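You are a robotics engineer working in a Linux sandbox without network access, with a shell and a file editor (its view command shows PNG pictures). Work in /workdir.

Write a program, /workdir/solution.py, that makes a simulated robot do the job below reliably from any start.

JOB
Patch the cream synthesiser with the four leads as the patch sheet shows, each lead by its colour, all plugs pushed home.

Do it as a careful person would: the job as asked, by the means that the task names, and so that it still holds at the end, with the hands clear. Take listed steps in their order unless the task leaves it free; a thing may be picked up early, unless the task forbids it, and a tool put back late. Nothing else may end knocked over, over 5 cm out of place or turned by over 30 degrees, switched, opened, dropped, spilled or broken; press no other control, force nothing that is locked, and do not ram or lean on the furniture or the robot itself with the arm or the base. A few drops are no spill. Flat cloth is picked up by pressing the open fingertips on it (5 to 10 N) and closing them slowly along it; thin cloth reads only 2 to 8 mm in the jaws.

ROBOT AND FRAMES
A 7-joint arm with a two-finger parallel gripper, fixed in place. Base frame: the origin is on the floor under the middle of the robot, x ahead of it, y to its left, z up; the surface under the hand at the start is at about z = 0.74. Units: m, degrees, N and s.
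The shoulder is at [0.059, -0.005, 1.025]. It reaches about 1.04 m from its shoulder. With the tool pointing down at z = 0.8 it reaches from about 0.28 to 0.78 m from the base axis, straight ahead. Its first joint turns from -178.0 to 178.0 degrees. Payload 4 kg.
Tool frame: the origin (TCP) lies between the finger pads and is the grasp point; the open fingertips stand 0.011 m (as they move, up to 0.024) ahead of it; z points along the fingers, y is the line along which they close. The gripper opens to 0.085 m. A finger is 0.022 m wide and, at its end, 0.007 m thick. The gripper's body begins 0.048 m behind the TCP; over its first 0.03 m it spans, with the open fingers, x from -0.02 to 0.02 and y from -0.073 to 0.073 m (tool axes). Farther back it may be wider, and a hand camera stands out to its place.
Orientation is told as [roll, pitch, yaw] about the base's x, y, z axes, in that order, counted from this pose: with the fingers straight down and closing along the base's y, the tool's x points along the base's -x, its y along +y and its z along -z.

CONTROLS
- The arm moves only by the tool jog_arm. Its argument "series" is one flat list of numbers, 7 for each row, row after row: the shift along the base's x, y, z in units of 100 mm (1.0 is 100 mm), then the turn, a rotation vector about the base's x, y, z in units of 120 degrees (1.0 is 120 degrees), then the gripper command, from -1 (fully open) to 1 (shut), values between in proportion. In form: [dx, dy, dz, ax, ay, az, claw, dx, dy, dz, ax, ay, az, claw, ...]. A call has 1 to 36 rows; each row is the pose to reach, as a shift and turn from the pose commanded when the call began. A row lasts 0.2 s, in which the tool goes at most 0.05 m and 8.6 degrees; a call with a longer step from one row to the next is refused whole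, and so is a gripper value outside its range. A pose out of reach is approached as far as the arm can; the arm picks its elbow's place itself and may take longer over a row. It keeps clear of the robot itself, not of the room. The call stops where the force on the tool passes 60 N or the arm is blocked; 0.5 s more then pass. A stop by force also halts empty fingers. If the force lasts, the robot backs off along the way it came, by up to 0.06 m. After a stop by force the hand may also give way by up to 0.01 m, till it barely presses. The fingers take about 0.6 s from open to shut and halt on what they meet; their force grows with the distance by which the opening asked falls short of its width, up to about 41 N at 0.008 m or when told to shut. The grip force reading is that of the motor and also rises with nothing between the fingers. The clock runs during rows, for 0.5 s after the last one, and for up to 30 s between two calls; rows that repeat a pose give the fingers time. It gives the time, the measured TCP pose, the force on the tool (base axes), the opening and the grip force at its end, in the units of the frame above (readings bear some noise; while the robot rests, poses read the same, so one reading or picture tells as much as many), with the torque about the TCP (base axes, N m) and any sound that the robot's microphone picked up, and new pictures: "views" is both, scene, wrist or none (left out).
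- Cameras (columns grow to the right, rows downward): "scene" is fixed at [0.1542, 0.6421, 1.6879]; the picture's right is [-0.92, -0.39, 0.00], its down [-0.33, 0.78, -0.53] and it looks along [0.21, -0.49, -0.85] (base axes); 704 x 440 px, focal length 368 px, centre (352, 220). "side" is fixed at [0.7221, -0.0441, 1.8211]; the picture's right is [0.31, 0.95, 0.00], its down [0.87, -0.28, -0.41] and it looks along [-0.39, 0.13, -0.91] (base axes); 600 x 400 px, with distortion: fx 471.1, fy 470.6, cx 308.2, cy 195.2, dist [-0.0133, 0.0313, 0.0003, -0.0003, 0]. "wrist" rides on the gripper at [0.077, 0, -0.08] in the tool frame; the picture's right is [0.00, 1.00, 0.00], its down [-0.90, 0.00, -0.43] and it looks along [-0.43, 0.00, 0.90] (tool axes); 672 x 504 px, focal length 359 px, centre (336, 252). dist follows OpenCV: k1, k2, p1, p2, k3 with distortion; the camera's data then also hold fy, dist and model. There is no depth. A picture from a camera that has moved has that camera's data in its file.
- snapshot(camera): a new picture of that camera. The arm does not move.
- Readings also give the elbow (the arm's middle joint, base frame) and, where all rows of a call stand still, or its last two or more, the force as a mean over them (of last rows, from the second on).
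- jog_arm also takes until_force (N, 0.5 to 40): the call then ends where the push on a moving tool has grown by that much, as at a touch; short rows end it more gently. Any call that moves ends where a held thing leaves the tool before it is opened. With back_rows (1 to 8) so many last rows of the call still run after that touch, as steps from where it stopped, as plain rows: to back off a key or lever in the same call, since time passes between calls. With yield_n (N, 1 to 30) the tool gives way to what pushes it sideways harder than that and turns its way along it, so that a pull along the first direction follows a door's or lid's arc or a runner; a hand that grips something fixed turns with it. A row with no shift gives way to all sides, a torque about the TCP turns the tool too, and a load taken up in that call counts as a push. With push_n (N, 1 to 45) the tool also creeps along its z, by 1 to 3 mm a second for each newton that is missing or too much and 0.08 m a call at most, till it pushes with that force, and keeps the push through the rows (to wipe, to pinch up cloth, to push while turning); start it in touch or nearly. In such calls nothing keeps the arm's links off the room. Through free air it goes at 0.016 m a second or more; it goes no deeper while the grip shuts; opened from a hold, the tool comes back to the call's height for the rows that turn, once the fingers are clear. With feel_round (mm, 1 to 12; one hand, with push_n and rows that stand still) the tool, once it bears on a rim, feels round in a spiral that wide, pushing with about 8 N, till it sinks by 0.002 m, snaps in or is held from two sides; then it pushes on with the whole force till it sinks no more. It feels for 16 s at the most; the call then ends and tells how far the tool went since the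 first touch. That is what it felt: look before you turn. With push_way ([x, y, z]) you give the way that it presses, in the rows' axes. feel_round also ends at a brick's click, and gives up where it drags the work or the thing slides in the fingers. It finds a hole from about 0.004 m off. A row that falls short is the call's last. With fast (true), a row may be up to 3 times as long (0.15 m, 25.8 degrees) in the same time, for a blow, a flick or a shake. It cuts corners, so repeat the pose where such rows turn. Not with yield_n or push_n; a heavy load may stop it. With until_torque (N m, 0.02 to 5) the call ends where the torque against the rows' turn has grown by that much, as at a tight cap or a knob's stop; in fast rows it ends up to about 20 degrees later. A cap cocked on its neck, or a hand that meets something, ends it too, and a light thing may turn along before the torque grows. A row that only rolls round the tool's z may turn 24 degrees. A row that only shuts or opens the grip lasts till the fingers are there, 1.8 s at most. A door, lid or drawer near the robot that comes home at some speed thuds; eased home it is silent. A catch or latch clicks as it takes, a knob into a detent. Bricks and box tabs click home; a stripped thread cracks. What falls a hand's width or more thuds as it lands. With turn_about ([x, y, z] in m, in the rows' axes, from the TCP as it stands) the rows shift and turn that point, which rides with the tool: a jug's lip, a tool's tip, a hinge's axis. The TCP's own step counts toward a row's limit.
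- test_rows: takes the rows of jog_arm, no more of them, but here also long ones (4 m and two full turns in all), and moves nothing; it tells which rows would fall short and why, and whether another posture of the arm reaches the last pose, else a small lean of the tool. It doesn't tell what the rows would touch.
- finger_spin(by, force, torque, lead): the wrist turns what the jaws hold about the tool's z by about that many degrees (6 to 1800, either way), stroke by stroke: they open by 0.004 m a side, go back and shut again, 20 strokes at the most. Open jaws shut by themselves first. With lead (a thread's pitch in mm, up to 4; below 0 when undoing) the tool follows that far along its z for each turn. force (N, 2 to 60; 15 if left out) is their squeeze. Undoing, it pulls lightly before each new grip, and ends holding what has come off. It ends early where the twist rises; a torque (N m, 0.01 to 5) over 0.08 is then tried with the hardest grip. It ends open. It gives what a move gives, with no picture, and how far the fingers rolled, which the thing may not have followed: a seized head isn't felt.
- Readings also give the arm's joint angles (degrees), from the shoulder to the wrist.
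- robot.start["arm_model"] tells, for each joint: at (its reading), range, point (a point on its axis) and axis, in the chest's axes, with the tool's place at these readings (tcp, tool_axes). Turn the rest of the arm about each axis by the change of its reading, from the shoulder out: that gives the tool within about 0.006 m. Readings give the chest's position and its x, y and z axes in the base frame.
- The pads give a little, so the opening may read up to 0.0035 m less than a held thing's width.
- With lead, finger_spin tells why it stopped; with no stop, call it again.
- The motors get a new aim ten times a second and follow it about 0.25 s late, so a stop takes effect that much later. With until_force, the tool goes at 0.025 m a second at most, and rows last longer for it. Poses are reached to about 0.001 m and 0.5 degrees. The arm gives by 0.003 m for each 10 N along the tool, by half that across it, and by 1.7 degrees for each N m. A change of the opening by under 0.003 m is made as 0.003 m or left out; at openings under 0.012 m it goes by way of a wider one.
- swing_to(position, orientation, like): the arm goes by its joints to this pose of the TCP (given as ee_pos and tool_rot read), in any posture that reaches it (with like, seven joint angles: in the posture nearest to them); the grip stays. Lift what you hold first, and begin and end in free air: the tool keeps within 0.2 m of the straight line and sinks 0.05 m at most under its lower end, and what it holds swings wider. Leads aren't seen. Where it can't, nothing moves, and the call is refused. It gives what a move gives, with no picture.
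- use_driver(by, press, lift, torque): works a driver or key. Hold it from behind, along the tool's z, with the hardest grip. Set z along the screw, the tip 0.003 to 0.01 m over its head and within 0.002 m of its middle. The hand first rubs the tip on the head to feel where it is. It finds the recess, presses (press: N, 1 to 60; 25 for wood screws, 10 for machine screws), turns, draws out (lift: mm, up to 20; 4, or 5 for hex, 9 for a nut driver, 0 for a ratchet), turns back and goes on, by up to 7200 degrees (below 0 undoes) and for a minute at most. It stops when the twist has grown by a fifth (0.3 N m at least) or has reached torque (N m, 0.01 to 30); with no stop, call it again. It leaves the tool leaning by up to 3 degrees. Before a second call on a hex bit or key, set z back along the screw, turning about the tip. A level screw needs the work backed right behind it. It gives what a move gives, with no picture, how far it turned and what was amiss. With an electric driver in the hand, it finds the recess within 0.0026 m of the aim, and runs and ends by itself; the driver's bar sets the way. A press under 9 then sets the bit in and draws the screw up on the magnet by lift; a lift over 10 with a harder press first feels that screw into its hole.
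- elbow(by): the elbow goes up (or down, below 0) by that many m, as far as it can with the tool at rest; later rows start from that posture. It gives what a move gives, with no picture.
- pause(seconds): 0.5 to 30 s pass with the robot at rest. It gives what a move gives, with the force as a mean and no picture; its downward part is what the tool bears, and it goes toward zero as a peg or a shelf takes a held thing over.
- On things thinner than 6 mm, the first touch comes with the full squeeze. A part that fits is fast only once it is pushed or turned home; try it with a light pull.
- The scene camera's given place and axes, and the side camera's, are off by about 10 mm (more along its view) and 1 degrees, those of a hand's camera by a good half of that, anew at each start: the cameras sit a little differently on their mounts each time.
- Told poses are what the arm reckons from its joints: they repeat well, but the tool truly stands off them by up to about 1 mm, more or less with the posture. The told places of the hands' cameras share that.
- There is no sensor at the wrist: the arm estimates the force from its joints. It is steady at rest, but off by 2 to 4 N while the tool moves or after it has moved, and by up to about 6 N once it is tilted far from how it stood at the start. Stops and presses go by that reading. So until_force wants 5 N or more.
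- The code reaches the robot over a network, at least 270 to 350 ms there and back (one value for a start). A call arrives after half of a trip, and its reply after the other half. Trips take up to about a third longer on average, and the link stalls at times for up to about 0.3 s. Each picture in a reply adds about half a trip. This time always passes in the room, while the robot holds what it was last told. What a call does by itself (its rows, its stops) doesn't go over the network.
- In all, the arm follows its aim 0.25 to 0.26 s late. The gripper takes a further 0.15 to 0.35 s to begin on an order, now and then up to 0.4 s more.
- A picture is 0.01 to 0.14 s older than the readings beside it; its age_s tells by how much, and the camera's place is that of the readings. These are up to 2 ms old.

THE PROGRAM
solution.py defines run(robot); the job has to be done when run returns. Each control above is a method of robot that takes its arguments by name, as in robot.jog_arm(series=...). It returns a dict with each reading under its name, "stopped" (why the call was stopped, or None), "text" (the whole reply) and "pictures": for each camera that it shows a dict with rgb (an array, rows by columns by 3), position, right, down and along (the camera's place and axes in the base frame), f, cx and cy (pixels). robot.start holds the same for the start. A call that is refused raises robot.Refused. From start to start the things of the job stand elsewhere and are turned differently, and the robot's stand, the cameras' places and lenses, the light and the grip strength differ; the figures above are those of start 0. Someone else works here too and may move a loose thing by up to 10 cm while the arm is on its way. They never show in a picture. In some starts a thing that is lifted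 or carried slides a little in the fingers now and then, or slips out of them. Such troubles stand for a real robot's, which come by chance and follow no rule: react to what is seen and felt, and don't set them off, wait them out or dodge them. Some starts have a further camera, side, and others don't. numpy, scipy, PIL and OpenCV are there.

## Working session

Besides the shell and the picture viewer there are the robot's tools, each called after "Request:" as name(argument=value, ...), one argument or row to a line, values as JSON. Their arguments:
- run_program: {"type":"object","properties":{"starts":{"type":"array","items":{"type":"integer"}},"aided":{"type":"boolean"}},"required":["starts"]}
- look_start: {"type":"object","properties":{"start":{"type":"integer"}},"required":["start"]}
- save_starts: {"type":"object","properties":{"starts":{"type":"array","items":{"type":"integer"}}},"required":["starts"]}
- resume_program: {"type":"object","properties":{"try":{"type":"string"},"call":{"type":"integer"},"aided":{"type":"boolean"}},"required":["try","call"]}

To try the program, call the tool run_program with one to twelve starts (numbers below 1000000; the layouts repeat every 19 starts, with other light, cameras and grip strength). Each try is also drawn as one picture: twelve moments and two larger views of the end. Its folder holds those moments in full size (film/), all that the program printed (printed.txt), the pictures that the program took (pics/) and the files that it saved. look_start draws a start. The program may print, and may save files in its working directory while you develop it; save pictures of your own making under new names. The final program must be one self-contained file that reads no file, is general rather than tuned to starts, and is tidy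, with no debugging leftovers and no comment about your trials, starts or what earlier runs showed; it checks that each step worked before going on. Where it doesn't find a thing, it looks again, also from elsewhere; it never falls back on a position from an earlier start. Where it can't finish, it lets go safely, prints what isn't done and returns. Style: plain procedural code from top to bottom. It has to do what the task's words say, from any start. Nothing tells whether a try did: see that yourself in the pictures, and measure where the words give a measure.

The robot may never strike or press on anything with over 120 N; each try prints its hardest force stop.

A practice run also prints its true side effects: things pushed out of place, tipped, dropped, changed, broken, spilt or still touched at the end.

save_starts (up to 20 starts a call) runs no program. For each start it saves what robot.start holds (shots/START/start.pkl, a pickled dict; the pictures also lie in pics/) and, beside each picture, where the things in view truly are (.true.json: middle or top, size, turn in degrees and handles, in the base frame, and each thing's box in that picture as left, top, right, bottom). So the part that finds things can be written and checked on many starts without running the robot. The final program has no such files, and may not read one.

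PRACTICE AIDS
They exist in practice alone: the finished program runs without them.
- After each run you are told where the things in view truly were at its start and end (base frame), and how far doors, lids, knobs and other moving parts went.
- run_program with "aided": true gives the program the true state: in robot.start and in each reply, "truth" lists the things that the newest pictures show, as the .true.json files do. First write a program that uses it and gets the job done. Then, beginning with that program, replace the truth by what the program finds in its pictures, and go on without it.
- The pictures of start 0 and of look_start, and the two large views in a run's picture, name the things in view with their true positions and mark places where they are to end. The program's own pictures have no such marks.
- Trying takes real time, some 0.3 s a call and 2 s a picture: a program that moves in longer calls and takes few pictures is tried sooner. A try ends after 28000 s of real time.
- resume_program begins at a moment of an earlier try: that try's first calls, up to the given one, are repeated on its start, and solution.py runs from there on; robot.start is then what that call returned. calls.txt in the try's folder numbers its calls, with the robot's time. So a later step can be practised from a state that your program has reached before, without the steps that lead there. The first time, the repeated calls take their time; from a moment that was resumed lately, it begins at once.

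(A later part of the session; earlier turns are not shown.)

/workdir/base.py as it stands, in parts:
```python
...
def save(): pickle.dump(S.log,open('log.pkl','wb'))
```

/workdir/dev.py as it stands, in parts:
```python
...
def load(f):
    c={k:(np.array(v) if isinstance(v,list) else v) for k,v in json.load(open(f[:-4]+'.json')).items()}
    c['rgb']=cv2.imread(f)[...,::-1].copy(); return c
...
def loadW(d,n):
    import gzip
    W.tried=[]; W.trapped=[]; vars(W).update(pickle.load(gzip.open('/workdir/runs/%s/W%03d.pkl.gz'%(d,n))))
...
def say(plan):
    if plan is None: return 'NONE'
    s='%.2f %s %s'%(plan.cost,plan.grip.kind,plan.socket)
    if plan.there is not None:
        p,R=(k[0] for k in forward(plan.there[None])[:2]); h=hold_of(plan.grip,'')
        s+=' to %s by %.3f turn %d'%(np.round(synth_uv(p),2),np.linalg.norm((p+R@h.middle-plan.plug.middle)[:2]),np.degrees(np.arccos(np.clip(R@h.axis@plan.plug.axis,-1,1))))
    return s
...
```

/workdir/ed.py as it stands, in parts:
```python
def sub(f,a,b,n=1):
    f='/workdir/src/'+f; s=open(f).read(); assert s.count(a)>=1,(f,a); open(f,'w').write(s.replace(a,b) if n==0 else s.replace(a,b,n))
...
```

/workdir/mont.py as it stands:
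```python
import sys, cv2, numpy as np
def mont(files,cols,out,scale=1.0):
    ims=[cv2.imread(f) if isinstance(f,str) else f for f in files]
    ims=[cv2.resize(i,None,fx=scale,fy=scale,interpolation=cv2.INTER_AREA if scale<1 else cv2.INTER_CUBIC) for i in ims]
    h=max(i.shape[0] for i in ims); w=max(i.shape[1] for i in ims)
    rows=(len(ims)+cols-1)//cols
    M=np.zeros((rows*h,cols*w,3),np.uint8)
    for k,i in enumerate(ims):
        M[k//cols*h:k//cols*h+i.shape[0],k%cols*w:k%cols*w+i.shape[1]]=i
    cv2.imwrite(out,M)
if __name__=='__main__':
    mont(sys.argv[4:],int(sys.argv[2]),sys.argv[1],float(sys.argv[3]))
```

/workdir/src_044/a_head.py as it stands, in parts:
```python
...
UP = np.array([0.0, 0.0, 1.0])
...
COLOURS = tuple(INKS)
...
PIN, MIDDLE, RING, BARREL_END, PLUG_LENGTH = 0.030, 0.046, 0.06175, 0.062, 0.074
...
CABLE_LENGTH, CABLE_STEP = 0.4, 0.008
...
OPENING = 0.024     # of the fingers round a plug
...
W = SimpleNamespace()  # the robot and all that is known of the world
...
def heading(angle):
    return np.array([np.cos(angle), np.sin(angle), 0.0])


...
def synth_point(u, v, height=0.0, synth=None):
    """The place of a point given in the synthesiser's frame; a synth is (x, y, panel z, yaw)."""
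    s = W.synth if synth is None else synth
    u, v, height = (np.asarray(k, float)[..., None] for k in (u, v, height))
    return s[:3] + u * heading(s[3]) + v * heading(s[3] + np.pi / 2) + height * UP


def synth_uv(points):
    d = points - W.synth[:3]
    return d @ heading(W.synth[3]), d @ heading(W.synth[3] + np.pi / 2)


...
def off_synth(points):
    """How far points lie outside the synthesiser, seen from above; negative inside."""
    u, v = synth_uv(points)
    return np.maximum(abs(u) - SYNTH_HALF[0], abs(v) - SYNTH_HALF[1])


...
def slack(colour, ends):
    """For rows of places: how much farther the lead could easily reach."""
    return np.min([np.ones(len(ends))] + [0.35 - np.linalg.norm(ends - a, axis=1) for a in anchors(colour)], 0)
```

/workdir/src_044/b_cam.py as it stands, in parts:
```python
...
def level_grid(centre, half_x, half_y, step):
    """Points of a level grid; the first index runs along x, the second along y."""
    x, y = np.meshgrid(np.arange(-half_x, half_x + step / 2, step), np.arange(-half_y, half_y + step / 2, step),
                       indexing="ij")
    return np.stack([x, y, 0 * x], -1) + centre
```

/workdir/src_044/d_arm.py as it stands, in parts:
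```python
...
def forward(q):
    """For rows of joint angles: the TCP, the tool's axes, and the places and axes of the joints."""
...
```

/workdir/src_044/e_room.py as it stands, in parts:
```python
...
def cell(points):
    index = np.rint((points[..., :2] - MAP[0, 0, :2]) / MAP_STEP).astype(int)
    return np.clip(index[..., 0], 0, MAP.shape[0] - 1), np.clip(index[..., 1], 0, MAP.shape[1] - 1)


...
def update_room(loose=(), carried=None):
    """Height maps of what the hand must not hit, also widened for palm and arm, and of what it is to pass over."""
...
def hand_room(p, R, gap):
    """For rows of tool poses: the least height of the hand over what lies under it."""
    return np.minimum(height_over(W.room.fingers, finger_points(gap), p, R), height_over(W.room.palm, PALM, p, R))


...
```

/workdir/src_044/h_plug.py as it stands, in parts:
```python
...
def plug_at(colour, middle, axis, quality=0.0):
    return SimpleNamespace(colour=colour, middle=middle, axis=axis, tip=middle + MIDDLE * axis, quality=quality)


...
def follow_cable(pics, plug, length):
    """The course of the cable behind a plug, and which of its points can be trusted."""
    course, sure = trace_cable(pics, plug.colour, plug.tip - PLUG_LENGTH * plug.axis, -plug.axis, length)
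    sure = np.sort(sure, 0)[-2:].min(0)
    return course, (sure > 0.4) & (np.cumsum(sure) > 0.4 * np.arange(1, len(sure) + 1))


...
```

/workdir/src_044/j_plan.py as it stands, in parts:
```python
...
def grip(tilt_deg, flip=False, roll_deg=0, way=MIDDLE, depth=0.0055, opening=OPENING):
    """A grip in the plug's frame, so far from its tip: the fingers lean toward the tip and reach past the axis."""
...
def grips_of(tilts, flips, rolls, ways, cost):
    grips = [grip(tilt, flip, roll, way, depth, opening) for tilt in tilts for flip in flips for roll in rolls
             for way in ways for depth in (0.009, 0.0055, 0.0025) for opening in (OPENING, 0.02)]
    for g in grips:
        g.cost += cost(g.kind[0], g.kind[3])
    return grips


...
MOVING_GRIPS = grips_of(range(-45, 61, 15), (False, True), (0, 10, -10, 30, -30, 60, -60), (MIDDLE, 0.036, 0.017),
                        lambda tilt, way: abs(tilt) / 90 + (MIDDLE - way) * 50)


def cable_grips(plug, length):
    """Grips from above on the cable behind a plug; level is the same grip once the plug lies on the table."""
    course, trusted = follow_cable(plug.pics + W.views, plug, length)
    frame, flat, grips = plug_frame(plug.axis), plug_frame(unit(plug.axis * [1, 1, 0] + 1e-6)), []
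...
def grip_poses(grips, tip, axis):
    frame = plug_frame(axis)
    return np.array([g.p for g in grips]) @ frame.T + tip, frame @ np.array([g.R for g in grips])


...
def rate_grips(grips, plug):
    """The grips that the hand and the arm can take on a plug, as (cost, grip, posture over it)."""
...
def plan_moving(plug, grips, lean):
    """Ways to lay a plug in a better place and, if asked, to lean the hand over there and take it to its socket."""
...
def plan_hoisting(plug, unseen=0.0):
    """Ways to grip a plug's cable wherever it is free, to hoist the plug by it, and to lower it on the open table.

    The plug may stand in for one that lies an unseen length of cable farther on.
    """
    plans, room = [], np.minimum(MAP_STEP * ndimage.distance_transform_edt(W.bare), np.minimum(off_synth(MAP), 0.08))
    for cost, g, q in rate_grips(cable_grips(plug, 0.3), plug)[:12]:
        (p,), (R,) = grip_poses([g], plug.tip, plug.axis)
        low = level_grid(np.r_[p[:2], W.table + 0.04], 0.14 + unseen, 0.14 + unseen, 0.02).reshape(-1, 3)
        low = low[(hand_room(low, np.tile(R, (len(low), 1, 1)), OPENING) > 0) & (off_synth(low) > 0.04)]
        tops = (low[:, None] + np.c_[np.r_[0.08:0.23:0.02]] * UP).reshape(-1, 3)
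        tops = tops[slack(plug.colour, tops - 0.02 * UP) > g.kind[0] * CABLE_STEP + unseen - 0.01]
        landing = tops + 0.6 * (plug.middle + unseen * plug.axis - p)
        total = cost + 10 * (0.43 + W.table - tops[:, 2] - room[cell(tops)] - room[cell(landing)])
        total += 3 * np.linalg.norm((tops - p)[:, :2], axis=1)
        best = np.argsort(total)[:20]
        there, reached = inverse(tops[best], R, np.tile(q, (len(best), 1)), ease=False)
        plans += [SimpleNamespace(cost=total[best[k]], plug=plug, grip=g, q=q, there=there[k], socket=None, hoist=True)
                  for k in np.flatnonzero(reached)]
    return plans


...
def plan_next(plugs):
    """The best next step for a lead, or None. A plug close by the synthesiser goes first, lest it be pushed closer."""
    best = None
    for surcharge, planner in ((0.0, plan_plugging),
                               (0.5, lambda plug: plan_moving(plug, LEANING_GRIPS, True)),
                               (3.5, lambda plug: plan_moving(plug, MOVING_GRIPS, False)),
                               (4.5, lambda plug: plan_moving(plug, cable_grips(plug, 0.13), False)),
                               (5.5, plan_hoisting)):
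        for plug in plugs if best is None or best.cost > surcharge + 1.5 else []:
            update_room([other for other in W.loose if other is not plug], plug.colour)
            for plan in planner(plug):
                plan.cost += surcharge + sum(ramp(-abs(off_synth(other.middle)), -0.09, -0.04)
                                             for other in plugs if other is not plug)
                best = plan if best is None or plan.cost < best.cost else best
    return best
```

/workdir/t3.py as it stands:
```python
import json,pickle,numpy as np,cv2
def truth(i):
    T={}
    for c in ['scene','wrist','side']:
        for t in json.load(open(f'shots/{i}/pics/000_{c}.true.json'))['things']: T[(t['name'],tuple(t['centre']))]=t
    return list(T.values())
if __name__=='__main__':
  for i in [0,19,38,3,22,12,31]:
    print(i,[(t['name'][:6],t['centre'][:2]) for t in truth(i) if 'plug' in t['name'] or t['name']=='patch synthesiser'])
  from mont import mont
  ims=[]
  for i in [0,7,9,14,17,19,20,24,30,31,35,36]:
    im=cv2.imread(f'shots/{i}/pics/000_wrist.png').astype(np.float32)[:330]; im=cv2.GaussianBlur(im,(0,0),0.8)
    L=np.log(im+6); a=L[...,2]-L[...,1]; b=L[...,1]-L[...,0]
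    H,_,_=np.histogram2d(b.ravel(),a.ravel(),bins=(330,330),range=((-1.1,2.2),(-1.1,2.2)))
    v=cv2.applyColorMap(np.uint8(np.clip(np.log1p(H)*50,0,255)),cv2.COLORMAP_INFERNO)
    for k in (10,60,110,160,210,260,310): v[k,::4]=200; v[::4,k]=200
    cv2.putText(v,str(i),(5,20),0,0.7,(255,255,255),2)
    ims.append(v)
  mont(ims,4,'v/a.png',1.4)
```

```bash
cd /workdir && cat src/k_act.py
```

```text
# ---------------------------------------------------------------- handling a plug

def holding():
    return W.gap > 0.003


def on_barrel():
    return THINNEST_BARREL < W.gap < 0.016


def held_tip():
    return W.p + W.R @ W.hold.tip


def tip_to(place, **options):
    return glide(place - W.R @ W.hold.tip, **options)


def approach(p, R=None):
    """Go the last bit of the way to a grip gently. Tells whether nothing was in the way."""
    for force in (7, 10):
        glide(p, R, step=0.002, until_force=force)
        if np.linalg.norm(W.p - p) < 0.002:
            return True
    return False


def look_again(plug):
    """The plug as one more picture shows it, or None if it or the synthesiser has been moved."""
    pic = snapshot()
    plug = refine_plug(plug.pics + [pic], plug)
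    shown = sample(unhidden(pic), project(pic, plug.tip - np.c_[np.r_[0:PLUG_LENGTH:0.005]] * plug.axis)[None]).mean()
    fit = plug_score([pic], plug.colour, plug.tip[None], plug.axis[None], 1.6)[0]
    trace('again', fit, shown, plug.quality)
    return None if follow_synth([pic]) or fit < 0.5 * ramp(shown, 0.3, 0.8) - 0.02 else plug


def pick(plan):
    """Grip the planned plug, if it still lies there, and lift it. Tells whether it is held."""
    update_room(W.loose)
    set_fingers(plan.grip.opening)
    plug = None if not travel(plan.q) else look_again(plan.plug) if plan.plug.quality else plan.plug
    p, R = (k[0] for k in grip_poses([plan.grip], (plug or plan.plug).tip, (plug or plan.plug).axis))
    W.tried.append((p, R))
    if plug is not None:
        if pull(p + 0.016 * plug_frame(plug.axis) @ plan.grip.back, R) and approach(p):
            if plan.grip.on_cable:
                touch_down(0.004)
            W.hold = hold_of(plan.grip, plug.colour)
            W.lay = [*zip(*W.courses.pop(plug.colour, ((), ()))[:2]), synth_uv(plug.middle)]
            set_fingers(0.0)
        else:  # DEBUG
            trace('BLOCKED', W.p - p, W.force, pic=True)
        trace('gripped', W.gap, W.force)
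        gripped = W.gap
        pull(W.p + HOVER * UP)
        update_room([other for other in W.loose if other is not plan.plug], plug.colour)
        if W.opening == 0 and (plan.grip.on_cable or holding() and W.gap > gripped - 0.005):
            return True
        set_fingers(OPENING)
    trace('NOPICK', plug is None, W.gap)
    return False


def clear_corner(margin=0.01):
    """A half-patched lead that lies round a corner of the synthesiser would catch under it: lift it out over there."""
    corners, colour = np.array([(u, v) for u in (-1, 1) for v in (-1, 1)]) * SYNTH_HALF, W.hold.colour
    tail = W.hold.tip - PLUG_LENGTH * W.hold.axis
    hull = cv2.convexHull(np.float32([*W.lay, synth_uv(W.p + W.R @ tail), *(SOCKETS[s] for s in W.patch[colour])]))
    inside = [cv2.pointPolygonTest(hull, tuple(corner), True) for corner in corners]
    if not anchors(colour) or max(inside) < -margin:
        return
    corner = corners[np.argmax(inside)]
    update_room(carried=colour)
    tails = np.array([synth_point(*(corner + out * np.sign(corner)), height)
                      for out in (0.05, 0.03, 0.01) for height in np.r_[0.25:0.07:-0.03]])
    downward = Rotation.align_vectors([-UP], [W.R[:, 2]])[0].as_rotvec()
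    for part in (0.0, 0.5, 1.0):  # a hand that leans reaches less far
        R = np.tile(turn(part * downward) @ W.R, (len(tails), 1, 1))
        p = tails - R @ tail
        q, good = inverse(p, R, np.tile(W.q, (len(tails), 1)))
        good &= (slack(colour, tails) > 0.02) & (np.minimum(hand_room(p, R, W.gap), arm_room(q)) > 0.02)
        for k in np.flatnonzero(good & (sinking(W.room.ceiling, p, R) == 0))[:3]:
            if travel(q[k], W.hold) or W.tugged:
                trace('corner', max(inside), corner, good.sum(), part, W.tugged, W.force)
                return


def set_down():
    """Lower the held plug to what lies under it."""
    W.last_seen[W.hold.colour] = W.p + W.R @ W.hold.middle
    W.last_seen[W.hold.colour][2] = support(W.p)
    lowest = min(held_tip()[2], W.p[2] + (finger_points(W.gap) @ W.R[2]).min())
    if not touch_down(max(lowest - support(W.p) - 0.012, 0.001), force=8, step=0.005):
        touch_down(0.016)
    jog(0.001 * UP)


def let_go():
    set_fingers(OPENING + 0.002)
    pull(W.p + HOVER * UP)


def lean_over(first):
    """With the plug lying between the loosened fingers, lean the hand over and grip anew. Tells whether it holds."""
    axis, middle = unit(W.R @ W.hold.axis * [1, 1, 0]), W.p + W.R @ W.hold.middle
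    plug = plug_at(W.hold.colour, np.r_[middle[:2], support(middle) + BARREL_RADIUS], axis)
    tilts = np.linspace(first.kind[0], 55, 2 + (55 - first.kind[0]) // 6)
    p, R = grip_poses([grip(tilt, depth=0.0035) for tilt in tilts], plug.tip, axis)
    W.tried.append((p[-1], R[-1]))
    if abs(middle[2] - plug.middle[2]) > 0.006 or not on_barrel():
        trace('NOLEAN', middle, W.gap)
        return False
    set_fingers(0.018)
    glide(p[0], R[0], step=0.005, until_force=8)
    if send(p[1:] - W.p, Rotation.from_matrix(R[1:] @ W.R.T).as_rotvec(), until_force=12)["stopped"]:
        trace('LEANSTOP', W.force, W.p - p[-1], pic=True)
        return False
    grips = [grip(tilt, way=0.044) for tilt in (55, 50, 45)]
    for look in range(4):  # the plug may slide along with the fingers as they follow it
        plug = find_slid(snapshot(), plug)
        if plug is None:
            trace('NOSLID')
            return False
        plug = plug_at(plug.colour, np.r_[plug.middle[:2], support(middle) + BARREL_RADIUS], axis)
        p, R = grip_poses(grips, plug.tip, axis)
        free = height_over(W.room.fingers, np.r_[PALM, finger_points(0.018)], p, R) > 0
        k = np.argmax(free + (hand_room(p, R, 0.018) > 0) / 2)
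        lag = (p[k] - W.p) @ axis
        trace('slid', (p[k] - W.p) @ plug_frame(axis), free, k)
        if look == 3 or not free[k]:
            break
        if not approach(p[k], R[k]):
            trace('NOFOLLOW', W.force, pic=True)
            return False
        if abs(lag) < 0.007:
            lag /= 2
            break
    if not -0.022 < lag < 0.016:
        trace('LAG', lag)
        return False
    W.hold = hold_of(grip(np.degrees(np.arcsin(W.R[:, 2] @ axis)), way=0.044 + lag), plug.colour)
    set_fingers(0.0)
    trace('leant', W.gap, W.force, lag)
    return on_barrel() and pull(W.p + HOVER * UP)


def see_hold():
    """Measure anew how the plug sits in the hand. Gives the picture, or None if the hold is unknown."""
    pic = snapshot()
    hold = measure_hold(pic, W.hold) if holding() else None
    if hold is None:
        return None
    if W.hold.quality and np.linalg.norm(hold.tip - W.hold.tip) < 0.002 and hold.axis @ W.hold.axis > 0.998:
        W.hold = plug_at(hold.colour, (hold.middle + W.hold.middle) / 2, unit(hold.axis + W.hold.axis), hold.quality)
    elif hold.quality > 0.6 or W.hold.quality < 0.55:  # a cable across the plug can mislead a poor fit
        W.hold = hold
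    return pic


def carry_over(socket, patient=True):
    """Take the held plug to stand over a socket. Tells whether it got there.

    With patience, a lead that tugs is lifted out over the nearest corner and brought in once more from another side.
    """
    update_room([plug for plug in W.loose if plug.colour != W.hold.colour], W.hold.colour)
    for _, q in rate_pluggings(W.hold, socket, W.q)[:4]:
        if not holding() or travel(q, W.hold):
            return holding()
        if W.tugged:
            W.trapped.append((socket, forward(q[None])[1][0, :, 2]))
            if patient:
                clear_corner(margin=1.0)
            return patient and carry_over(socket, patient=False)
    return False


def refind_socket(pic, socket):
    """The socket's place as this picture shows it, or None if the holes aren't where they were."""
    holes = find_holes(pic, 0.004, 0.003)
    trace('holes', len(holes), socket in holes)
    if not holes:
        return None
    offsets = np.array([0 * UP] + [on_level(pic, pixel, W.synth[2] + NUT) - NUT * UP - socket_point(s)
                                   for s, pixel in holes.items()])
    weights = np.array([3.0] + [1 / (0.03 + np.linalg.norm(socket_point(s) - socket_point(socket))) for s in holes])
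    agreed = np.linalg.norm(offsets[:, None] - offsets, axis=2) < 0.001
    weights *= agreed[np.argmax(agreed @ weights * (agreed.sum(1) > 1))]  # a hole that nothing confirms may be half hidden
    trace('offset', np.average(offsets, 0, weights**2), (weights > 0).sum())
    return socket_point(socket) + np.average(offsets, 0, weights**2)


def aim(socket):
    """Bring the held plug upright over its socket, looking after each move. Gives the socket's place, or None.

    If the synthesiser has moved, the lead may have caught and towed it, so it isn't followed far.
    """
    moves = 0
    for k in range(8):
        before, pic = W.synth, see_hold()
        if pic is not None and follow_synth([pic]) and apart(W.synth, before) > 0.007:
            moves += 1
            if moves == 2:
                clear_corner(margin=1.0)
            if moves < 3 and carry_over(socket):
                continue
            return None
        target = None if pic is None else refind_socket(pic, socket)
        if target is None:
            return None
        lean = Rotation.align_vectors([-UP], [W.R @ W.hold.axis])[0]
        R, off = lean.as_matrix() @ W.R, held_tip() - target
        trace('aim', off, np.degrees(lean.magnitude()))
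        if lean.magnitude() > np.radians(6):
            if not carry_over(socket):
                return None
        elif np.hypot(*off[:2]) > max(0.0015, 0.0006 * k) or off[2] > 0.02 or lean.magnitude() > np.radians(2):
            pull(target + 0.016 * UP - R @ W.hold.tip, R)
        else:
            return target
    return None


def enter(target):
    """Lower the plug gently, at the target and then just beside it. Tells whether its pin went into the socket."""
    behind = unit(-W.R[:, 2] * [1, 1, 0])
    for back, side in 0.0018 * np.array([(0, 0), (1, 0), (-1, 0), (0, 1), (0, -1), (2, 0), (-2, 0)]):
        tip_to(target + back * behind + side * np.cross(UP, behind) + 0.005 * UP)
        for force in (7, 10):
            touch_down(held_tip()[2] - target[2] + ENTRY, force=force)
            trace('entered', held_tip() - target, W.force)
            if held_tip()[2] < target[2] - 0.007:
                return holding()
        trace('MISS', pic=True)
        misjudged = held_tip()[2] < target[2] - 0.003  # the pin is on the panel, so the hold isn't as it seemed
        jog(0.005 * UP)
        if misjudged:
            break
    return False


def make_room(target):
    """If the hand has no room to push the entered plug home as it holds it, grip it anew. Tells whether it is held."""
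    home = (target - PIN * UP - W.R @ W.hold.tip)[None], W.R[None]
    if hand_room(*home, OPENING) < -0.001 or height_over(W.room.fingers, finger_points(W.gap), *home) < 0.003:
        set_fingers(OPENING)
        W.hold = hold_of(grip(55), W.hold.colour)
        R = upright(W.hold, np.arctan2(-W.R[1, 2], -W.R[0, 2]))
        pull(target - (ENTRY + 0.001) * UP - R @ W.hold.tip, R)
        set_fingers(0.0)
        trace('REGRIP', W.gap, W.force, pic=True)
    return holding()


def push_home(target, extra):
    """Push the held plug down its socket in small steps, then ease off. Tells whether it snapped home.

    Near home the push may grow by extra newtons over what the way there took. W.slid tells whether the fingers slid.
    """
    home, rest, stiffest = target[2] - PIN - 0.001, W.force[2], 0.0
    W.snapped = False
    jog(min(home + 0.005 - held_tip()[2], 0) * UP, step=0.004, hold=2)
    steps = []  # DEBUG
    for _ in range(14):
        left, force = held_tip()[2] - home, W.force[2] - rest
        steps.append((round(left * 1000, 1), round(force)))  # DEBUG
        stiffest = max(stiffest, force) if left > 0.007 else stiffest
        if W.snapped or left < -0.002 or force > 42 or (left < 0.007 and force > max(stiffest, 12) + extra):
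            break
        jog(-0.003 * UP, hold=2)
    if W.snapped:
        jog(-0.002 * UP, hold=2)
    W.slid = held_tip()[2] < home - 0.002
    trace('pushed', W.snapped, steps, held_tip() - target, W.force)
    jog(np.clip((W.force[2] - rest) / ARM_STIFFNESS, 0, 0.018) * UP, step=0.005)
    return W.snapped


def standing_hold(way, depth):
    """The hold of a plug that stands upright in the fingers as they lean now, gripped so far from its tip."""
    return hold_of(grip(np.degrees(np.arcsin(-W.R[2, 2])), way=way, depth=depth), W.hold.colour)


def shift_grip(target, way, depth):
    """Grip the plug that stands a little proud in the socket anew, so far from its tip."""
    set_fingers(OPENING)
    W.hold = standing_hold(way, depth)
    tip_to(target + (0.004 - PIN) * UP, step=0.01)
    set_fingers(0.0)
    if np.hypot(*W.force[:2]) > 8:  # a plug that is pressed sideways jams in its socket
        jog(W.force * [1, 1, 0] / ARM_STIFFNESS)
    trace('shifted', way, W.gap, W.force, pic=True)


def push_by_shoulder(target):
    """Push a standing plug with the fingertips behind its barrel, where they can't slide. Tells whether it snapped."""
    for way in BARREL_END + np.array([0.005, 0.01, 0.016]):
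        shift_grip(target, way, 0.007)
        if not on_barrel():
            W.hold = standing_hold(BARREL_END - 0.001, 0.007)
            return holding() and push_home(target, 40)
    return False


def sweep(target, way, stroke):
    """With the held plug's pin, push a lead that lies by the socket along the panel, as far as there is room."""
    tips = target + np.c_[np.r_[-0.014:stroke:0.002]] * way
    p = tips - W.R @ W.hold.tip
    free = widen(W.room.fingers, 0.01)[cell(tips)] < W.synth[2] + 0.005
    free &= hand_room(p, np.tile(W.R, (len(p), 1, 1)), W.gap) > 0.003
    p = p[np.cumprod(free) > 0]
    trace('sweep', way, len(p))
    if len(p):
        glide(p[0] + 0.012 * UP)
        glide(p[0], step=0.004)
        glide(p[-1], step=0.005, until_force=7)
        trace('swept', W.force, pic=True)
        jog(0.012 * UP)


def stays_home(socket):
    """Whether a plug that has snapped is still down once the fingers are open; a lead under it lifts it again."""
    set_fingers(OPENING)
    height, fit = standing_height([snapshot()], socket)
    trace('stays', height, fit)
    W.snapped = fit < 0.5 or height < 0.0018
    return W.snapped


def draw_out(target):
    """Pull a plug that stands proud straight out of its socket. Tells whether it is out and held by its barrel."""
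    for way in MIDDLE + np.array([0.0, 0.007, 0.004]):
        shift_grip(target, way, 0.0055)
        if not holding():
            break
        for _ in range(3):  # the plug may slide in the fingers, and the move ends if a pinched lead slips out of them
            tip_to(target + 0.016 * UP, step=0.005)
            trace('drew', W.gap, held_tip() - target, W.force)
            if W.gap < THINNEST_BARREL:
                break
            see_hold()
            if held_tip()[2] > target[2] + 0.01:
                return True
    return False


def come_anew(socket):
    """Lift the held plug high, so that a loop of its lead slides off the pin, and come back from another side."""
    W.trapped.append((socket, W.R[:, 2]))
    lifts = np.c_[np.r_[0:0.27:0.01]] * UP
    tail = held_tip() + PLUG_LENGTH * UP
    pull(W.p + lifts[np.sum(slack(W.hold.colour, tail + lifts[1:]) > 0.04)])
    trace('anew', held_tip() - socket_point(socket), W.force, pic=True)
    carry_over(socket)


def seat(socket):
    """Push the held plug home; while a lead lies under its barrel, pull it out and get that lead out of the way.

    Tells whether the plug ends in the socket. W.snapped tells whether it is home.
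    """
    W.snapped, misses, traps, first = False, 0, 0, np.arctan2(W.R[1, 1], W.R[0, 1])
    while misses < 2:
        target = aim(socket)
        if target is None:
            break
        if not enter(target):
            misses += 1
            tip_to(target + 0.016 * UP)
            if misses == 1 and W.hold.quality < 0.65:  # its lead hides the plug
                come_anew(socket)
            continue
        if not make_room(target):
            break
        if push_home(target, 10):
            if W.slid:  # the plug may have stopped just short
                push_by_shoulder(target)
                W.snapped = True
            return True
        if push_by_shoulder(target) and stays_home(socket):
            return True
        trace('TRAPPED', pic=True)
        traps += 1
        if traps == 9 or not draw_out(target):
            return holding()
        if traps % 2:
            sweep(target, heading(first + 1.2 * (traps - 1)), 0.035 + 0.004 * traps)
            tip_to(target + 0.016 * UP)
        else:
            come_anew(socket)
    return False


def leave_standing(socket):
    """Open the fingers round a plug that stands in its socket, and draw them off it."""
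    W.seated[socket], W.tried = W.hold.colour, []
    W.unsnapped = W.unsnapped - {socket} if W.snapped else W.unsnapped | {socket}
    set_fingers(OPENING + 0.002)
    jog(-0.04 * W.R[:, 2], step=0.012)


def give_up(back):
    """Lay the held plug down from the given posture, and let go."""
    trace('GIVEUP', W.gap, pic=True)
    if holding():
        travel(back, W.hold)
        set_down()
    let_go()


def carry_out(plan):
    """Take the planned plug to a better place, to its socket, or both; if that fails, lay it back."""
    if not pick(plan):
        return
    colour, back = plan.plug.colour, plan.q
    if plan.there is not None:
        p = forward(plan.there[None])[0][0]
        if not plan.grip.on_cable and np.linalg.norm(p - W.p) > 0.08:
            clear_corner()
        arrived = pull(p) if plan.hoist else travel(plan.there, W.hold)
        trace('carried', arrived, W.gap)
        set_down()
        back = plan.there if arrived else back
        if not (arrived and plan.socket and lean_over(plan.grip)):
            W.moves[colour] += 1
            return let_go()
    seen = on_barrel() and see_hold()
    if seen:
        clear_corner()
    if seen and carry_over(plan.socket) and seat(plan.socket):
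        leave_standing(plan.socket)
        for other in W.loose:
            if other.colour == colour and other is not plan.plug:
                away = (other.middle - socket_point(plan.socket)) * [1, 1, 0]
                W.last_seen[colour] = other.middle - unit(away) * max(0, np.linalg.norm(away) - 0.32)
        return
    give_up(back)


def push_again(socket):
    """Go to a plug that stands proud in its socket and push it home; if it has never snapped, plug it in anew."""
    W.hold, target = hold_of(grip(55), W.seated.pop(socket)), socket_point(socket)
    update_room()
    options = rate_pluggings(W.hold, socket, W.q)
    W.seated[socket] = W.hold.colour
    update_room()
    set_fingers(OPENING + 0.002)
    for _, q in options[:4]:
        R = forward(q[None])[1][0]
        p = target + (0.025 - PIN) * UP - R @ W.hold.tip
        back, reached = inverse(p[None] - 0.04 * R[:, 2], R[None], q[None], ease=False)
        if reached[0] and travel(back[0]) and approach(p):
            W.pushed_again.add(socket)
            W.courses.pop(W.hold.colour, None)
            W.snapped = push_by_shoulder(target) or socket not in W.unsnapped
            if not W.snapped and draw_out(target):
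                del W.seated[socket]
                come_anew(socket)
                if not seat(socket):
                    return give_up(W.q)
            return leave_standing(socket)
```

```bash
cd /workdir && cat src/f_move.py; cat > t68.py <<'E'
exec(open('/workdir/dev.py').read())
S,plugs=pickle.load(open('s142.pkl','rb')); vars(W).update(S); plug=plugs[0]; update_room([],'blue')
course,tr=follow_cable(plug.pics+W.views,plug,0.4)
u,v=synth_uv(course)
print(np.c_[np.arange(len(u)),u,v,course[:,2]-W.table,tr,slack('blue',course)][::3].round(3))
for cost,g,q in rate_grips(cable_grips(plug,0.3),plug)[:12:3]:
    (p,),(R,)=grip_poses([g],plug.tip,plug.axis)
    low=level_grid(np.r_[p[:2],W.table+0.04],0.14,0.14,0.02).reshape(-1,3)
    low=low[(hand_room(low,np.tile(R,(len(low),1,1)),OPENING)>0)&(off_synth(low)>0.04)]
    tops=(low[:,None]+np.c_[np.r_[0.08:0.23:0.02]]*UP).reshape(-1,3)
    print(g.kind,len(low),slack('blue',tops-0.02*UP).max(),g.kind[0]*CABLE_STEP-0.01)
E
python3 t68.py
```

```text
# ---------------------------------------------------------------- moving

def note(reply):
    """Keep the readings of a reply."""
    W.p, W.R = np.array(reply["ee_pos"]), rotation_of(reply["tool_rot"])
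    W.q, W.force = np.radians(reply["joint angles"]), np.array(reply["force"])
    W.gap = reply["finger_gap"]
    W.snapped |= "snap" in reply["text"].partition("heard")[2]
    return reply


def send(shifts, rotvecs, **options):
    """Move the tool through rows of shifts and turns, with the fingers at their set opening."""
    claw = np.clip(1 - 2 * W.opening / 0.085, -1, 1)
    rows = np.c_[10 * shifts, np.degrees(rotvecs) / 120, np.full(len(shifts), claw)]
    return note(W.robot.jog_arm(series=rows.ravel().tolist(), **options))


def jog(shift=(0, 0, 0), rotvec=(0, 0, 0), step=0.03, hold=0, **options):
    """Shift and turn the tool along a straight line, then stand still for some rows."""
    n = int(np.clip(np.ceil(max(np.linalg.norm(shift) / step, np.linalg.norm(rotvec) / 0.105)), 1, 36 - hold))
    parts = np.r_[np.arange(1, n + 1) / n, np.ones(hold)][:, None]
    return send(parts * shift, parts * rotvec, **options)


def glide(p, R=None, **options):
    rotvec = np.zeros(3) if R is None else Rotation.from_matrix(R @ W.R.T).as_rotvec()
    return jog(p - W.p, rotvec, **options)


def set_fingers(opening):
    W.opening = opening
    jog(hold=1)


def touch_down(way, force=6, step=0.002):
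    """Go down by way at the most, till something is felt. Tells whether it was."""
    return bool(jog(-way * UP, step=step, until_force=force)["stopped"])


def snapshot():
    """A picture of the hand camera, with the hand's state beside it."""
    return dict(W.robot.snapshot(camera="wrist")["pictures"]["wrist"], tcp=W.p, tool=W.R, gap=W.gap)


def swing(q):
    """Go to a posture by the joints. Tells whether the arm found a way."""
    p, R = forward(q[None])[:2]
    try:
        note(W.robot.swing_to(position=p[0].tolist(), orientation=rpy_of(R[0]).tolist(), like=np.degrees(q).tolist()))
    except W.robot.Refused:
        return False
    return True


def path_is_free(way, load):
    """Whether the hand, the arm and the plug that is the load stay clear between the given postures."""
    q = np.concatenate([np.linspace(a, b, int(abs(b - a).max() / 0.06) + 2) for a, b in zip(way, way[1:])])
    p, R = forward(q)[:2]
    rooms = [np.minimum(hand_room(p, R, min(W.gap, 0.04)), arm_room(q)) - 0.015, -sinking(W.room.ceiling, p, R)]
    if load is not None:
        rooms.append(height_over(W.room.palm, load.tip - np.c_[[0.0, 0.03, 0.06]] * load.axis, p, R) - 0.01)
        rooms.append(slack(load.colour, p + R @ (load.tip - PLUG_LENGTH * load.axis)))
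    return all(room.min() >= min(0, room[0] - 0.002, room[-1] - 0.002) for room in rooms)


def find_way(start, goal, load=None):
    """Postures that lead from start to goal, with the TCP on a straight line or on an arch over it; or None."""
    ends = forward(np.array([start, goal]))[0]
    for arch in (0.0, 0.03, 0.06, 0.1, 0.16, 0.24):
        for n in (1, 2, 3, 5, 8):
            part = np.linspace(0, 1, n + 1)[:, None]
            line = ends[0] + part * (ends[1] - ends[0]) + arch * np.sqrt(4 * part * (1 - part)) * UP
            way = start + part * (goal - start)
            way, reached = inverse(line, np.eye(3), way, rounds=10, ease=False, turn_weight=0.0)
            way[0], way[-1] = start, goal
            sag = np.linalg.norm(forward((way[1:] + way[:-1]) / 2)[0] - (line[1:] + line[:-1]) / 2, axis=1)
            if reached.all() and sag.max() < (0.045 if load is None else 0.025) and path_is_free(way, load):
                return list(way[1:])
    return None


def raised(q, extra):
    """The posture straight above q in which the hand is over the ceiling, or as near to it as the arm gets."""
    p, R = forward(q[None])[:2]
    depth = sinking(W.room.ceiling, p, R)[0] + extra
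    lifts = np.linspace(depth + 0.012, 0.001, 8)[:, None] * UP
    higher, reached = inverse(p + lifts, R, np.tile(q, (8, 1)), rounds=12, ease=False)
    return higher[reached.argmax()] if depth and reached.any() else q


def pull(p, R=None):
    """Go to a pose slowly, giving up where something holds the hand back. Tells whether it got there."""
    return any(not glide(p, R, step=step, until_force=force)["stopped"] for step, force in ((0.01, 6), (0.005, 7)))


def rise(top):
    """Go straight up to a height; if a lead hangs on the hand, slip out of it. Tells whether the hand is free."""
    start, behind = W.p, unit(-W.R[:, 2] * [1, 1, 0] + 1e-3 * W.R[:, 0] * [1, 1, 0])
    aside = np.cross(UP, behind)
    for dodge in (0 * UP, 0.07 * behind, -0.07 * aside, 0.07 * aside, -0.06 * behind, 0.13 * behind):
        if dodge.any():
            trace('SNAG', W.p - start, pic=True)
            level = np.r_[start[:2], max(start[2], W.p[2] - 0.06)]
            if hand_room(np.linspace(level, level + dodge, 10), np.tile(W.R, (10, 1, 1)), W.gap).min() < 0:
                continue
            pull(level)
            pull(level + dodge)
        if pull(np.r_[W.p[:2], top]):
            return True
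    return False


def swing_along(way, load):
    """Swing through postures. A half-patched lead goes in short steps, and one step back if it tugs at the synthesiser.

    Tells whether the arm got through.
    """
    tied = load is not None and bool(anchors(load.colour))
    for start, end in zip([W.q] + way, way):
        length = np.linalg.norm(np.diff(forward(np.array([start, end]))[0], axis=0))
        steps = int(max(length / 0.04, abs(end - start).max() / 0.6)) + 1 if tied else 1
        for q in np.linspace(start, end, steps + 1)[1:]:
            before = W.q
            if not swing(q):
                return False
            if tied and np.linalg.norm(W.force) > 8.5:
                trace('TAUT', W.force, pic=True)
                W.tugged = True
                swing(before)
                return False
    return True


def travel(goal, load=None):
    """Take the arm to a posture; under the ceiling it only goes straight up and down. Tells whether it got there."""
    W.tugged = False
    if abs(goal - W.q).max() < 0.005:
        return True
    for extra in (0.0, 0.04, 0.1):
        start, end = raised(W.q, extra), raised(goal, extra)
        way = find_way(start, end, load)
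        if way:
            break
    else:
        trace('NOPATH', load is not None)
        return False
    (top, over, p), (*_, R) = forward(np.array([start, end, goal]))[:2]
    if start is not W.q:
        if not rise(top[2]):
            return False
        way = find_way(W.q, end, load) or (way if abs(W.q - start).max() < 0.1 else None)
    if way is None:
        trace('NOPATH2', load is not None)
        return False
    return swing_along(way, load) and np.linalg.norm(over - W.p) < 0.01 and (end is goal or pull(p, R))


def slanted(azimuth, slant_deg):
    """The direction of a look that comes from the side of the azimuth, so far off the vertical."""
    slant = np.radians(slant_deg)
    return -np.sin(slant) * heading(azimuth) - np.cos(slant) * UP


def in_sight(target, direction):
    points = target - np.r_[0.012:0.15:0.004][:, None] * direction
    return (points[:, 2] > W.room.fixed[cell(points)]).all()


def look_at(target, distance, directions, tops=np.radians(np.r_[0:360:30])):
    """A picture of the target from the handiest of the directions, with its top toward one of the tops."""
    in_tool = turn([0, -np.radians(15), 0])  # puts the target where the fingers leave the picture free
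    p, R = [], []
    for direction in [d for d in directions if in_sight(target, d)] or directions:
        for top in tops:
            across = unit(np.cross(direction, heading(top)))
            R.append(np.c_[np.cross(across, direction), across, direction] @ in_tool.T)
            p.append(target - distance * direction - R[-1] @ CAMERA_IN_TOOL)
    p, R = np.array(p), np.array(R)
    free = hand_room(p, R, 0.04) > 0.03
    q = postures(p[free], R[free])[1]
    q = q[arm_room(q) > 0.02]
    for k in np.argsort(strain(q) + effort(q, W.q) + 30 * sinking(W.room.ceiling, *forward(q)[:2]))[:4]:
        if travel(q[k]):
            return snapshot()
    return None
[[ 0.     0.195 -0.066  0.008  1.     0.206]
 [ 3.     0.19  -0.043  0.009  1.     0.222]
 [ 6.     0.188 -0.019  0.01   1.     0.233]
 [ 9.     0.187  0.005  0.008  1.     0.238]
 [12.     0.188  0.029  0.007  1.     0.237]
 [15.     0.19   0.053  0.007  0.     0.232]
 [18.     0.189  0.077  0.006  1.     0.222]
 [21.     0.188  0.101  0.005  0.     0.209]
 [24.     0.185  0.121  0.014  1.     0.203]
 [27.     0.18   0.128  0.035  1.     0.211]
 [30.     0.171  0.12   0.056  1.     0.23 ]
 [33.     0.156  0.108  0.07   1.     0.251]
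 [36.     0.139  0.095  0.081  1.     0.27 ]
 [39.     0.128  0.079  0.094  1.     0.289]
 [42.     0.118  0.062  0.109  1.     0.305]
 [45.     0.115  0.043  0.122  1.     0.316]
 [48.     0.122  0.022  0.127  1.     0.324]]
(np.int64(33), True) 61 0.24252915372768574 0.254
(np.int64(34), True) 56 0.24784801389996539 0.262
(np.int64(35), True) 52 0.24985585248553316 0.27
(np.int64(33), False) 61 0.24252915372768574 0.254
```

```bash
cd /workdir && nproc && grep -n -A8 "^def slack\|^def anchors\|^def off_synth\|^def support" src/*.py | cut -d- -f3- | head -60; cat > t69.py <<'E'
import os; os.environ['OMP_NUM_THREADS']=os.environ['OPENBLAS_NUM_THREADS']='1'
exec(open('/workdir/dev.py').read())
from multiprocessing import Pool
cv2.setNumThreads(1)
def mk(tilts,rolls,ways,openings,depths=(0.0055,0.0025)):
    return [grip(t,f,r,w,d,o) for t in tilts for f in (False,True) for r in rolls for w in ways for d in depths for o in openings]
SETS={'old':MOVING_GRIPS,
 'fine':mk(range(-40,61,10),(0,10,-10,20,-20,30,-30),(0.055,MIDDLE,0.036,0.017,0.01),(0.02,)),
 'pin14':mk(range(-40,61,10),(0,10,-10,20,-20,30,-30),(0.02,0.01),(0.014,)),
 'pin14c':mk(range(-45,61,15),(0,10,-10,20,-20,30,-30),(0.02,0.01),(0.014,)),
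 'tail14':mk(range(-45,61,15),(0,10,-10,20,-20,30,-30),(0.076,),(0.014,))}
def job(d):
    n=int(sorted(glob.glob(d+'/W*.pkl.gz'))[0][-10:-7]); loadW(d[5:],n); W.cables={c:0*W.cables[c] for c in COLOURS}; update_room([],'blue')
    rng=np.random.default_rng(int(d.split('start')[1])); out=[]
    while len(out)<14:
        side=rng.choice(4,p=[0.35,0.35,0.2,0.1]); off=rng.uniform(0.007,0.04); t=rng.uniform(-1.15,1.15)
        u,v=[(0.185+off,t*0.105),(-0.185-off,t*0.105),(t*0.185,-0.105-off),(t*0.185,0.105+off)][side]
        yaw=W.synth[3]+(np.pi/2 if side<2 else 0)+np.pi*rng.integers(2)+rng.normal()*0.35
        m=synth_point(u,v,0); m[2]=W.table+0.007; plug=plug_at('blue',m,heading(yaw))
        pts=plug.tip-np.c_[[0,0.03,0.062,0.09]]*plug.axis
        if (off_synth(pts)<[0.003,0.007,0.007,0.003]).any() or W.bare[cell(m)]==0 and side==2 and off>0.03: continue
        out.append([side,off]+[len(rate_grips(g,plug))>0 for g in SETS.values()])
    return out
if __name__=='__main__':
    ds={int(d.split('start')[1])%19:d for d in sorted(glob.glob('runs/037_*')+glob.glob('runs/040_*'))}
    R=np.array(sum(Pool().map(job,list(ds.values())),[]),float); np.save('b69.npy',R); print(list(SETS))
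    for s in range(4):
        for lo,hi in ((0,0.016),(0.016,0.024),(0.024,0.032),(0.032,0.04)):
            r=R[(R[:,0]==s)&(R[:,1]>lo)&(R[:,1]<=hi)][:,2:]>0
            print(s,lo,len(r),r.sum(0),'old|x',[int((r[:,0]|r[:,k]).sum()) for k in range(1,r.shape[1])],'any',r.any(1).sum())
E
time python3 t69.py
```

```text
2
src/a_head.py:88:def off_synth(points):
    """How far points lie outside the synthesiser, seen from above; negative inside."""
    u, v = synth_uv(points)
    return np.maximum(abs(u) - SYNTH_HALF[0], abs(v) - SYNTH_HALF[1])


src/a_head.py:94:def support(points):
    """The height of the panel or table under points."""
    return np.where(off_synth(points) < 0, W.synth[2], W.table)


def socket_point(socket):
    return synth_point(*SOCKETS[socket])



src/a_head.py:107:def anchors(colour):
    """Where a lead leaves those of its plugs that stand in sockets."""
    return [socket_point(socket) + (PLUG_LENGTH - PIN) * UP for socket in W.seated if W.seated[socket] == colour]


src/a_head.py:112:def slack(colour, ends):
    """For rows of places: how much farther the lead could easily reach."""
    return np.min([np.ones(len(ends))] + [0.35 - np.linalg.norm(ends - a, axis=1) for a in anchors(colour)], 0)
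['old', 'fine', 'pin14', 'pin14c', 'tail14']
0 0 17 [4 5 5 5 1] old|x [5, 5, 5, 5] any 5
0 0.016 24 [3 6 6 4 5] old|x [6, 6, 4, 8] any 10
0 0.024 28 [23 25 19 19 12] old|x [25, 23, 23, 25] any 25
0 0.032 29 [27 28 23 22 25] old|x [28, 27, 27, 28] any 28
1 0 11 [4 5 5 5 2] old|x [5, 6, 6, 5] any 7
1 0.016 27 [ 8  8  6  6 11] old|x [8, 8, 8, 13] any 13
1 0.024 26 [15 17 12 12 15] old|x [17, 15, 15, 22] any 22
1 0.032 30 [26 28 24 25 20] old|x [28, 26, 26, 27] any 28
2 0 11 [3 5 4 4 2] old|x [5, 5, 5, 4] any 5
2 0.016 10 [2 2 1 1 5] old|x [2, 2, 2, 6] any 6
2 0.024 9 [8 9 5 5 6] old|x [9, 8, 8, 9] any 9
2 0.032 8 [8 8 7 7 8] old|x [8, 8, 8, 8] any 8
3 0 6 [0 1 0 0 2] old|x [1, 0, 0, 2] any 2
3 0.016 8 [4 6 5 4 2] old|x [6, 5, 5, 5] any 6
3 0.024 9 [6 7 4 4 5] old|x [7, 6, 6, 7] any 7
3 0.032 13 [11 12 12 11 12] old|x [12, 12, 11, 12] any 12
real	0m43.338s
user	1m18.469s
sys	0m2.483s
```

```bash
cd /workdir && cat ed.py && cat > e60.py <<'E'
from ed import *
f='src/j_plan.py'
sub(f,'''                        lambda tilt, way: abs(tilt) / 90 + (MIDDLE - way) * 50)

''','''                        lambda tilt, way: abs(tilt) / 90 + (MIDDLE - way) * 50)
# Close by the synthesiser so few grips are left that they have to be sought more finely.
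TIGHT_GRIPS = grips_of(range(-40, 41, 8), (False, True), range(-24, 25, 8), (0.056, MIDDLE, 0.036, 0.017, 0.008),
                       lambda tilt, way: abs(tilt) / 90 + abs(MIDDLE - way) * 50)

''')
sub(f,'''        tops = tops[slack(plug.colour, tops - 0.02 * UP) > g.kind[0] * CABLE_STEP + unseen - 0.01]
        landing = tops + 0.6 * (plug.middle + unseen * plug.axis - p)
        total = cost + 10 * (0.43 + W.table - tops[:, 2] - room[cell(tops)] - room[cell(landing)])
        total += 3 * np.linalg.norm((tops - p)[:, :2], axis=1)
''','''        tautness = g.kind[0] * CABLE_STEP + unseen - 0.01 - slack(plug.colour, tops - 0.02 * UP)
        tops, tautness = tops[tautness < 0.03], tautness[tautness < 0.03]
        landing = tops + 0.6 * (plug.middle + unseen * plug.axis - p)
        total = cost + 10 * (0.43 + W.table - tops[:, 2] - room[cell(tops)] - room[cell(landing)])
        total += 3 * np.linalg.norm((tops - p)[:, :2], axis=1) + 200 * np.maximum(0, tautness)
''')
sub(f,'''                               (5.5, plan_hoisting)):''','''                               (5.5, plan_hoisting),
                               (8.0, lambda plug: plan_moving(plug, TIGHT_GRIPS, False))):''')
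E
python3 e60.py && cat > t70.py <<'E'
t0=__import__('time').time()
exec(open('/workdir/dev.py').read())
print('load',time.time()-t0,len(TIGHT_GRIPS))
S,plugs=pickle.load(open('s142.pkl','rb')); vars(W).update(S); plug=plugs[0]; update_room([],'blue')
t0=time.time(); o=rate_grips(TIGHT_GRIPS,plug); print(time.time()-t0,[(round(float(c),2),x.kind,x.opening) for c,x,_ in o[:8]])
for nm,pl in (('tight',plan_moving(plug,TIGHT_GRIPS,False)),('hoist',plan_hoisting(plug))):
    b=min(pl,key=lambda p:p.cost,default=None); print(nm,say(b),b and forward(b.there[None])[0][0])
t0=time.time(); print(say(plan_next(plugs)),time.time()-t0)
E
python3 t70.py
```

```text
def sub(f,a,b,n=1):
    f='/workdir/src/'+f; s=open(f).read(); assert s.count(a)>=1,(f,a); open(f,'w').write(s.replace(a,b) if n==0 else s.replace(a,b,n))
def cut(f,a,b,new):
    f='/workdir/src/'+f; s=open(f).read(); i=s.index(a); j=s.index(b,i) if b else len(s); open(f,'w').write(s[:i]+new+s[j:])Traceback (most recent call last):
  File "/workdir/e60.py", line 3, in <module>
    sub(f,'''                        lambda tilt, way: abs(tilt) / 90 + (MIDDLE - way) * 50)
    ~~~^^^^^^^^^^^^^^^^^^^^^^^^^^^^^^^^^^^^^^^^^^^^^^^^^^^^^^^^^^^^^^^^^^^^^^^^^^^^^^^^^^^^^
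    
    
    ...<4 lines>...
    
    
    ''')
    ^^^^
  File "/workdir/ed.py", line 2, in sub
    f='/workdir/src/'+f; s=open(f).read(); assert s.count(a)>=1,(f,a); open(f,'w').write(s.replace(a,b) if n==0 else s.replace(a,b,n))
                           ~~~~^^^
FileNotFoundError: [Errno 2] No such file or directory: '/workdir/src/src/j_plan.py'
python3.13: can't open file '/workdir/t70.py': [Errno 2] No such file or directory
```

```bash
cd /workdir && sed -i "s#f='src/j_plan.py'#f='j_plan.py'#" e60.py && python3 e60.py && cat > t70.py <<'E'
t0=__import__('time').time()
exec(open('/workdir/dev.py').read())
print('load',time.time()-t0,len(TIGHT_GRIPS))
S,plugs=pickle.load(open('s142.pkl','rb')); vars(W).update(S); plug=plugs[0]; update_room([],'blue')
t0=time.time(); o=rate_grips(TIGHT_GRIPS,plug); print(time.time()-t0,[(round(float(c),2),x.kind,x.opening) for c,x,_ in o[:8]])
for nm,pl in (('tight',plan_moving(plug,TIGHT_GRIPS,False)),('hoist',plan_hoisting(plug))):
    b=min(pl,key=lambda p:p.cost,default=None); print(nm,say(b),b and forward(b.there[None])[0][0])
t0=time.time(); print(say(plan_next(plugs)),time.time()-t0)
E
python3 t70.py
```

```text
load 0.5831992626190186 4620
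0.3212125301361084 [(4.0, (0, True, -8, 0.008), 0.024), (4.01, (0, True, -8, 0.008), 0.024), (4.02, (0, True, -8, 0.008), 0.024), (4.04, (0, True, -8, 0.008), 0.024), (4.07, (0, True, -8, 0.008), 0.024), (4.11, (0, True, -8, 0.008), 0.024), (4.27, (0, False, -8, 0.008), 0.024), (4.28, (0, False, -8, 0.008), 0.024)]
tight 5.10 (0, True, -8, 0.008) None to [ 0.34 -0.18] by 0.140 turn 5 [ 0.2433 -0.2298  0.8255]
hoist 6.67 (np.int64(33), True) None to [0.23 0.03] by 0.113 turn 0 [ 0.4602 -0.1349  0.86  ]
12.17 (np.int64(33), True) None to [0.23 0.03] by 0.113 turn 0 2.347684621810913
```

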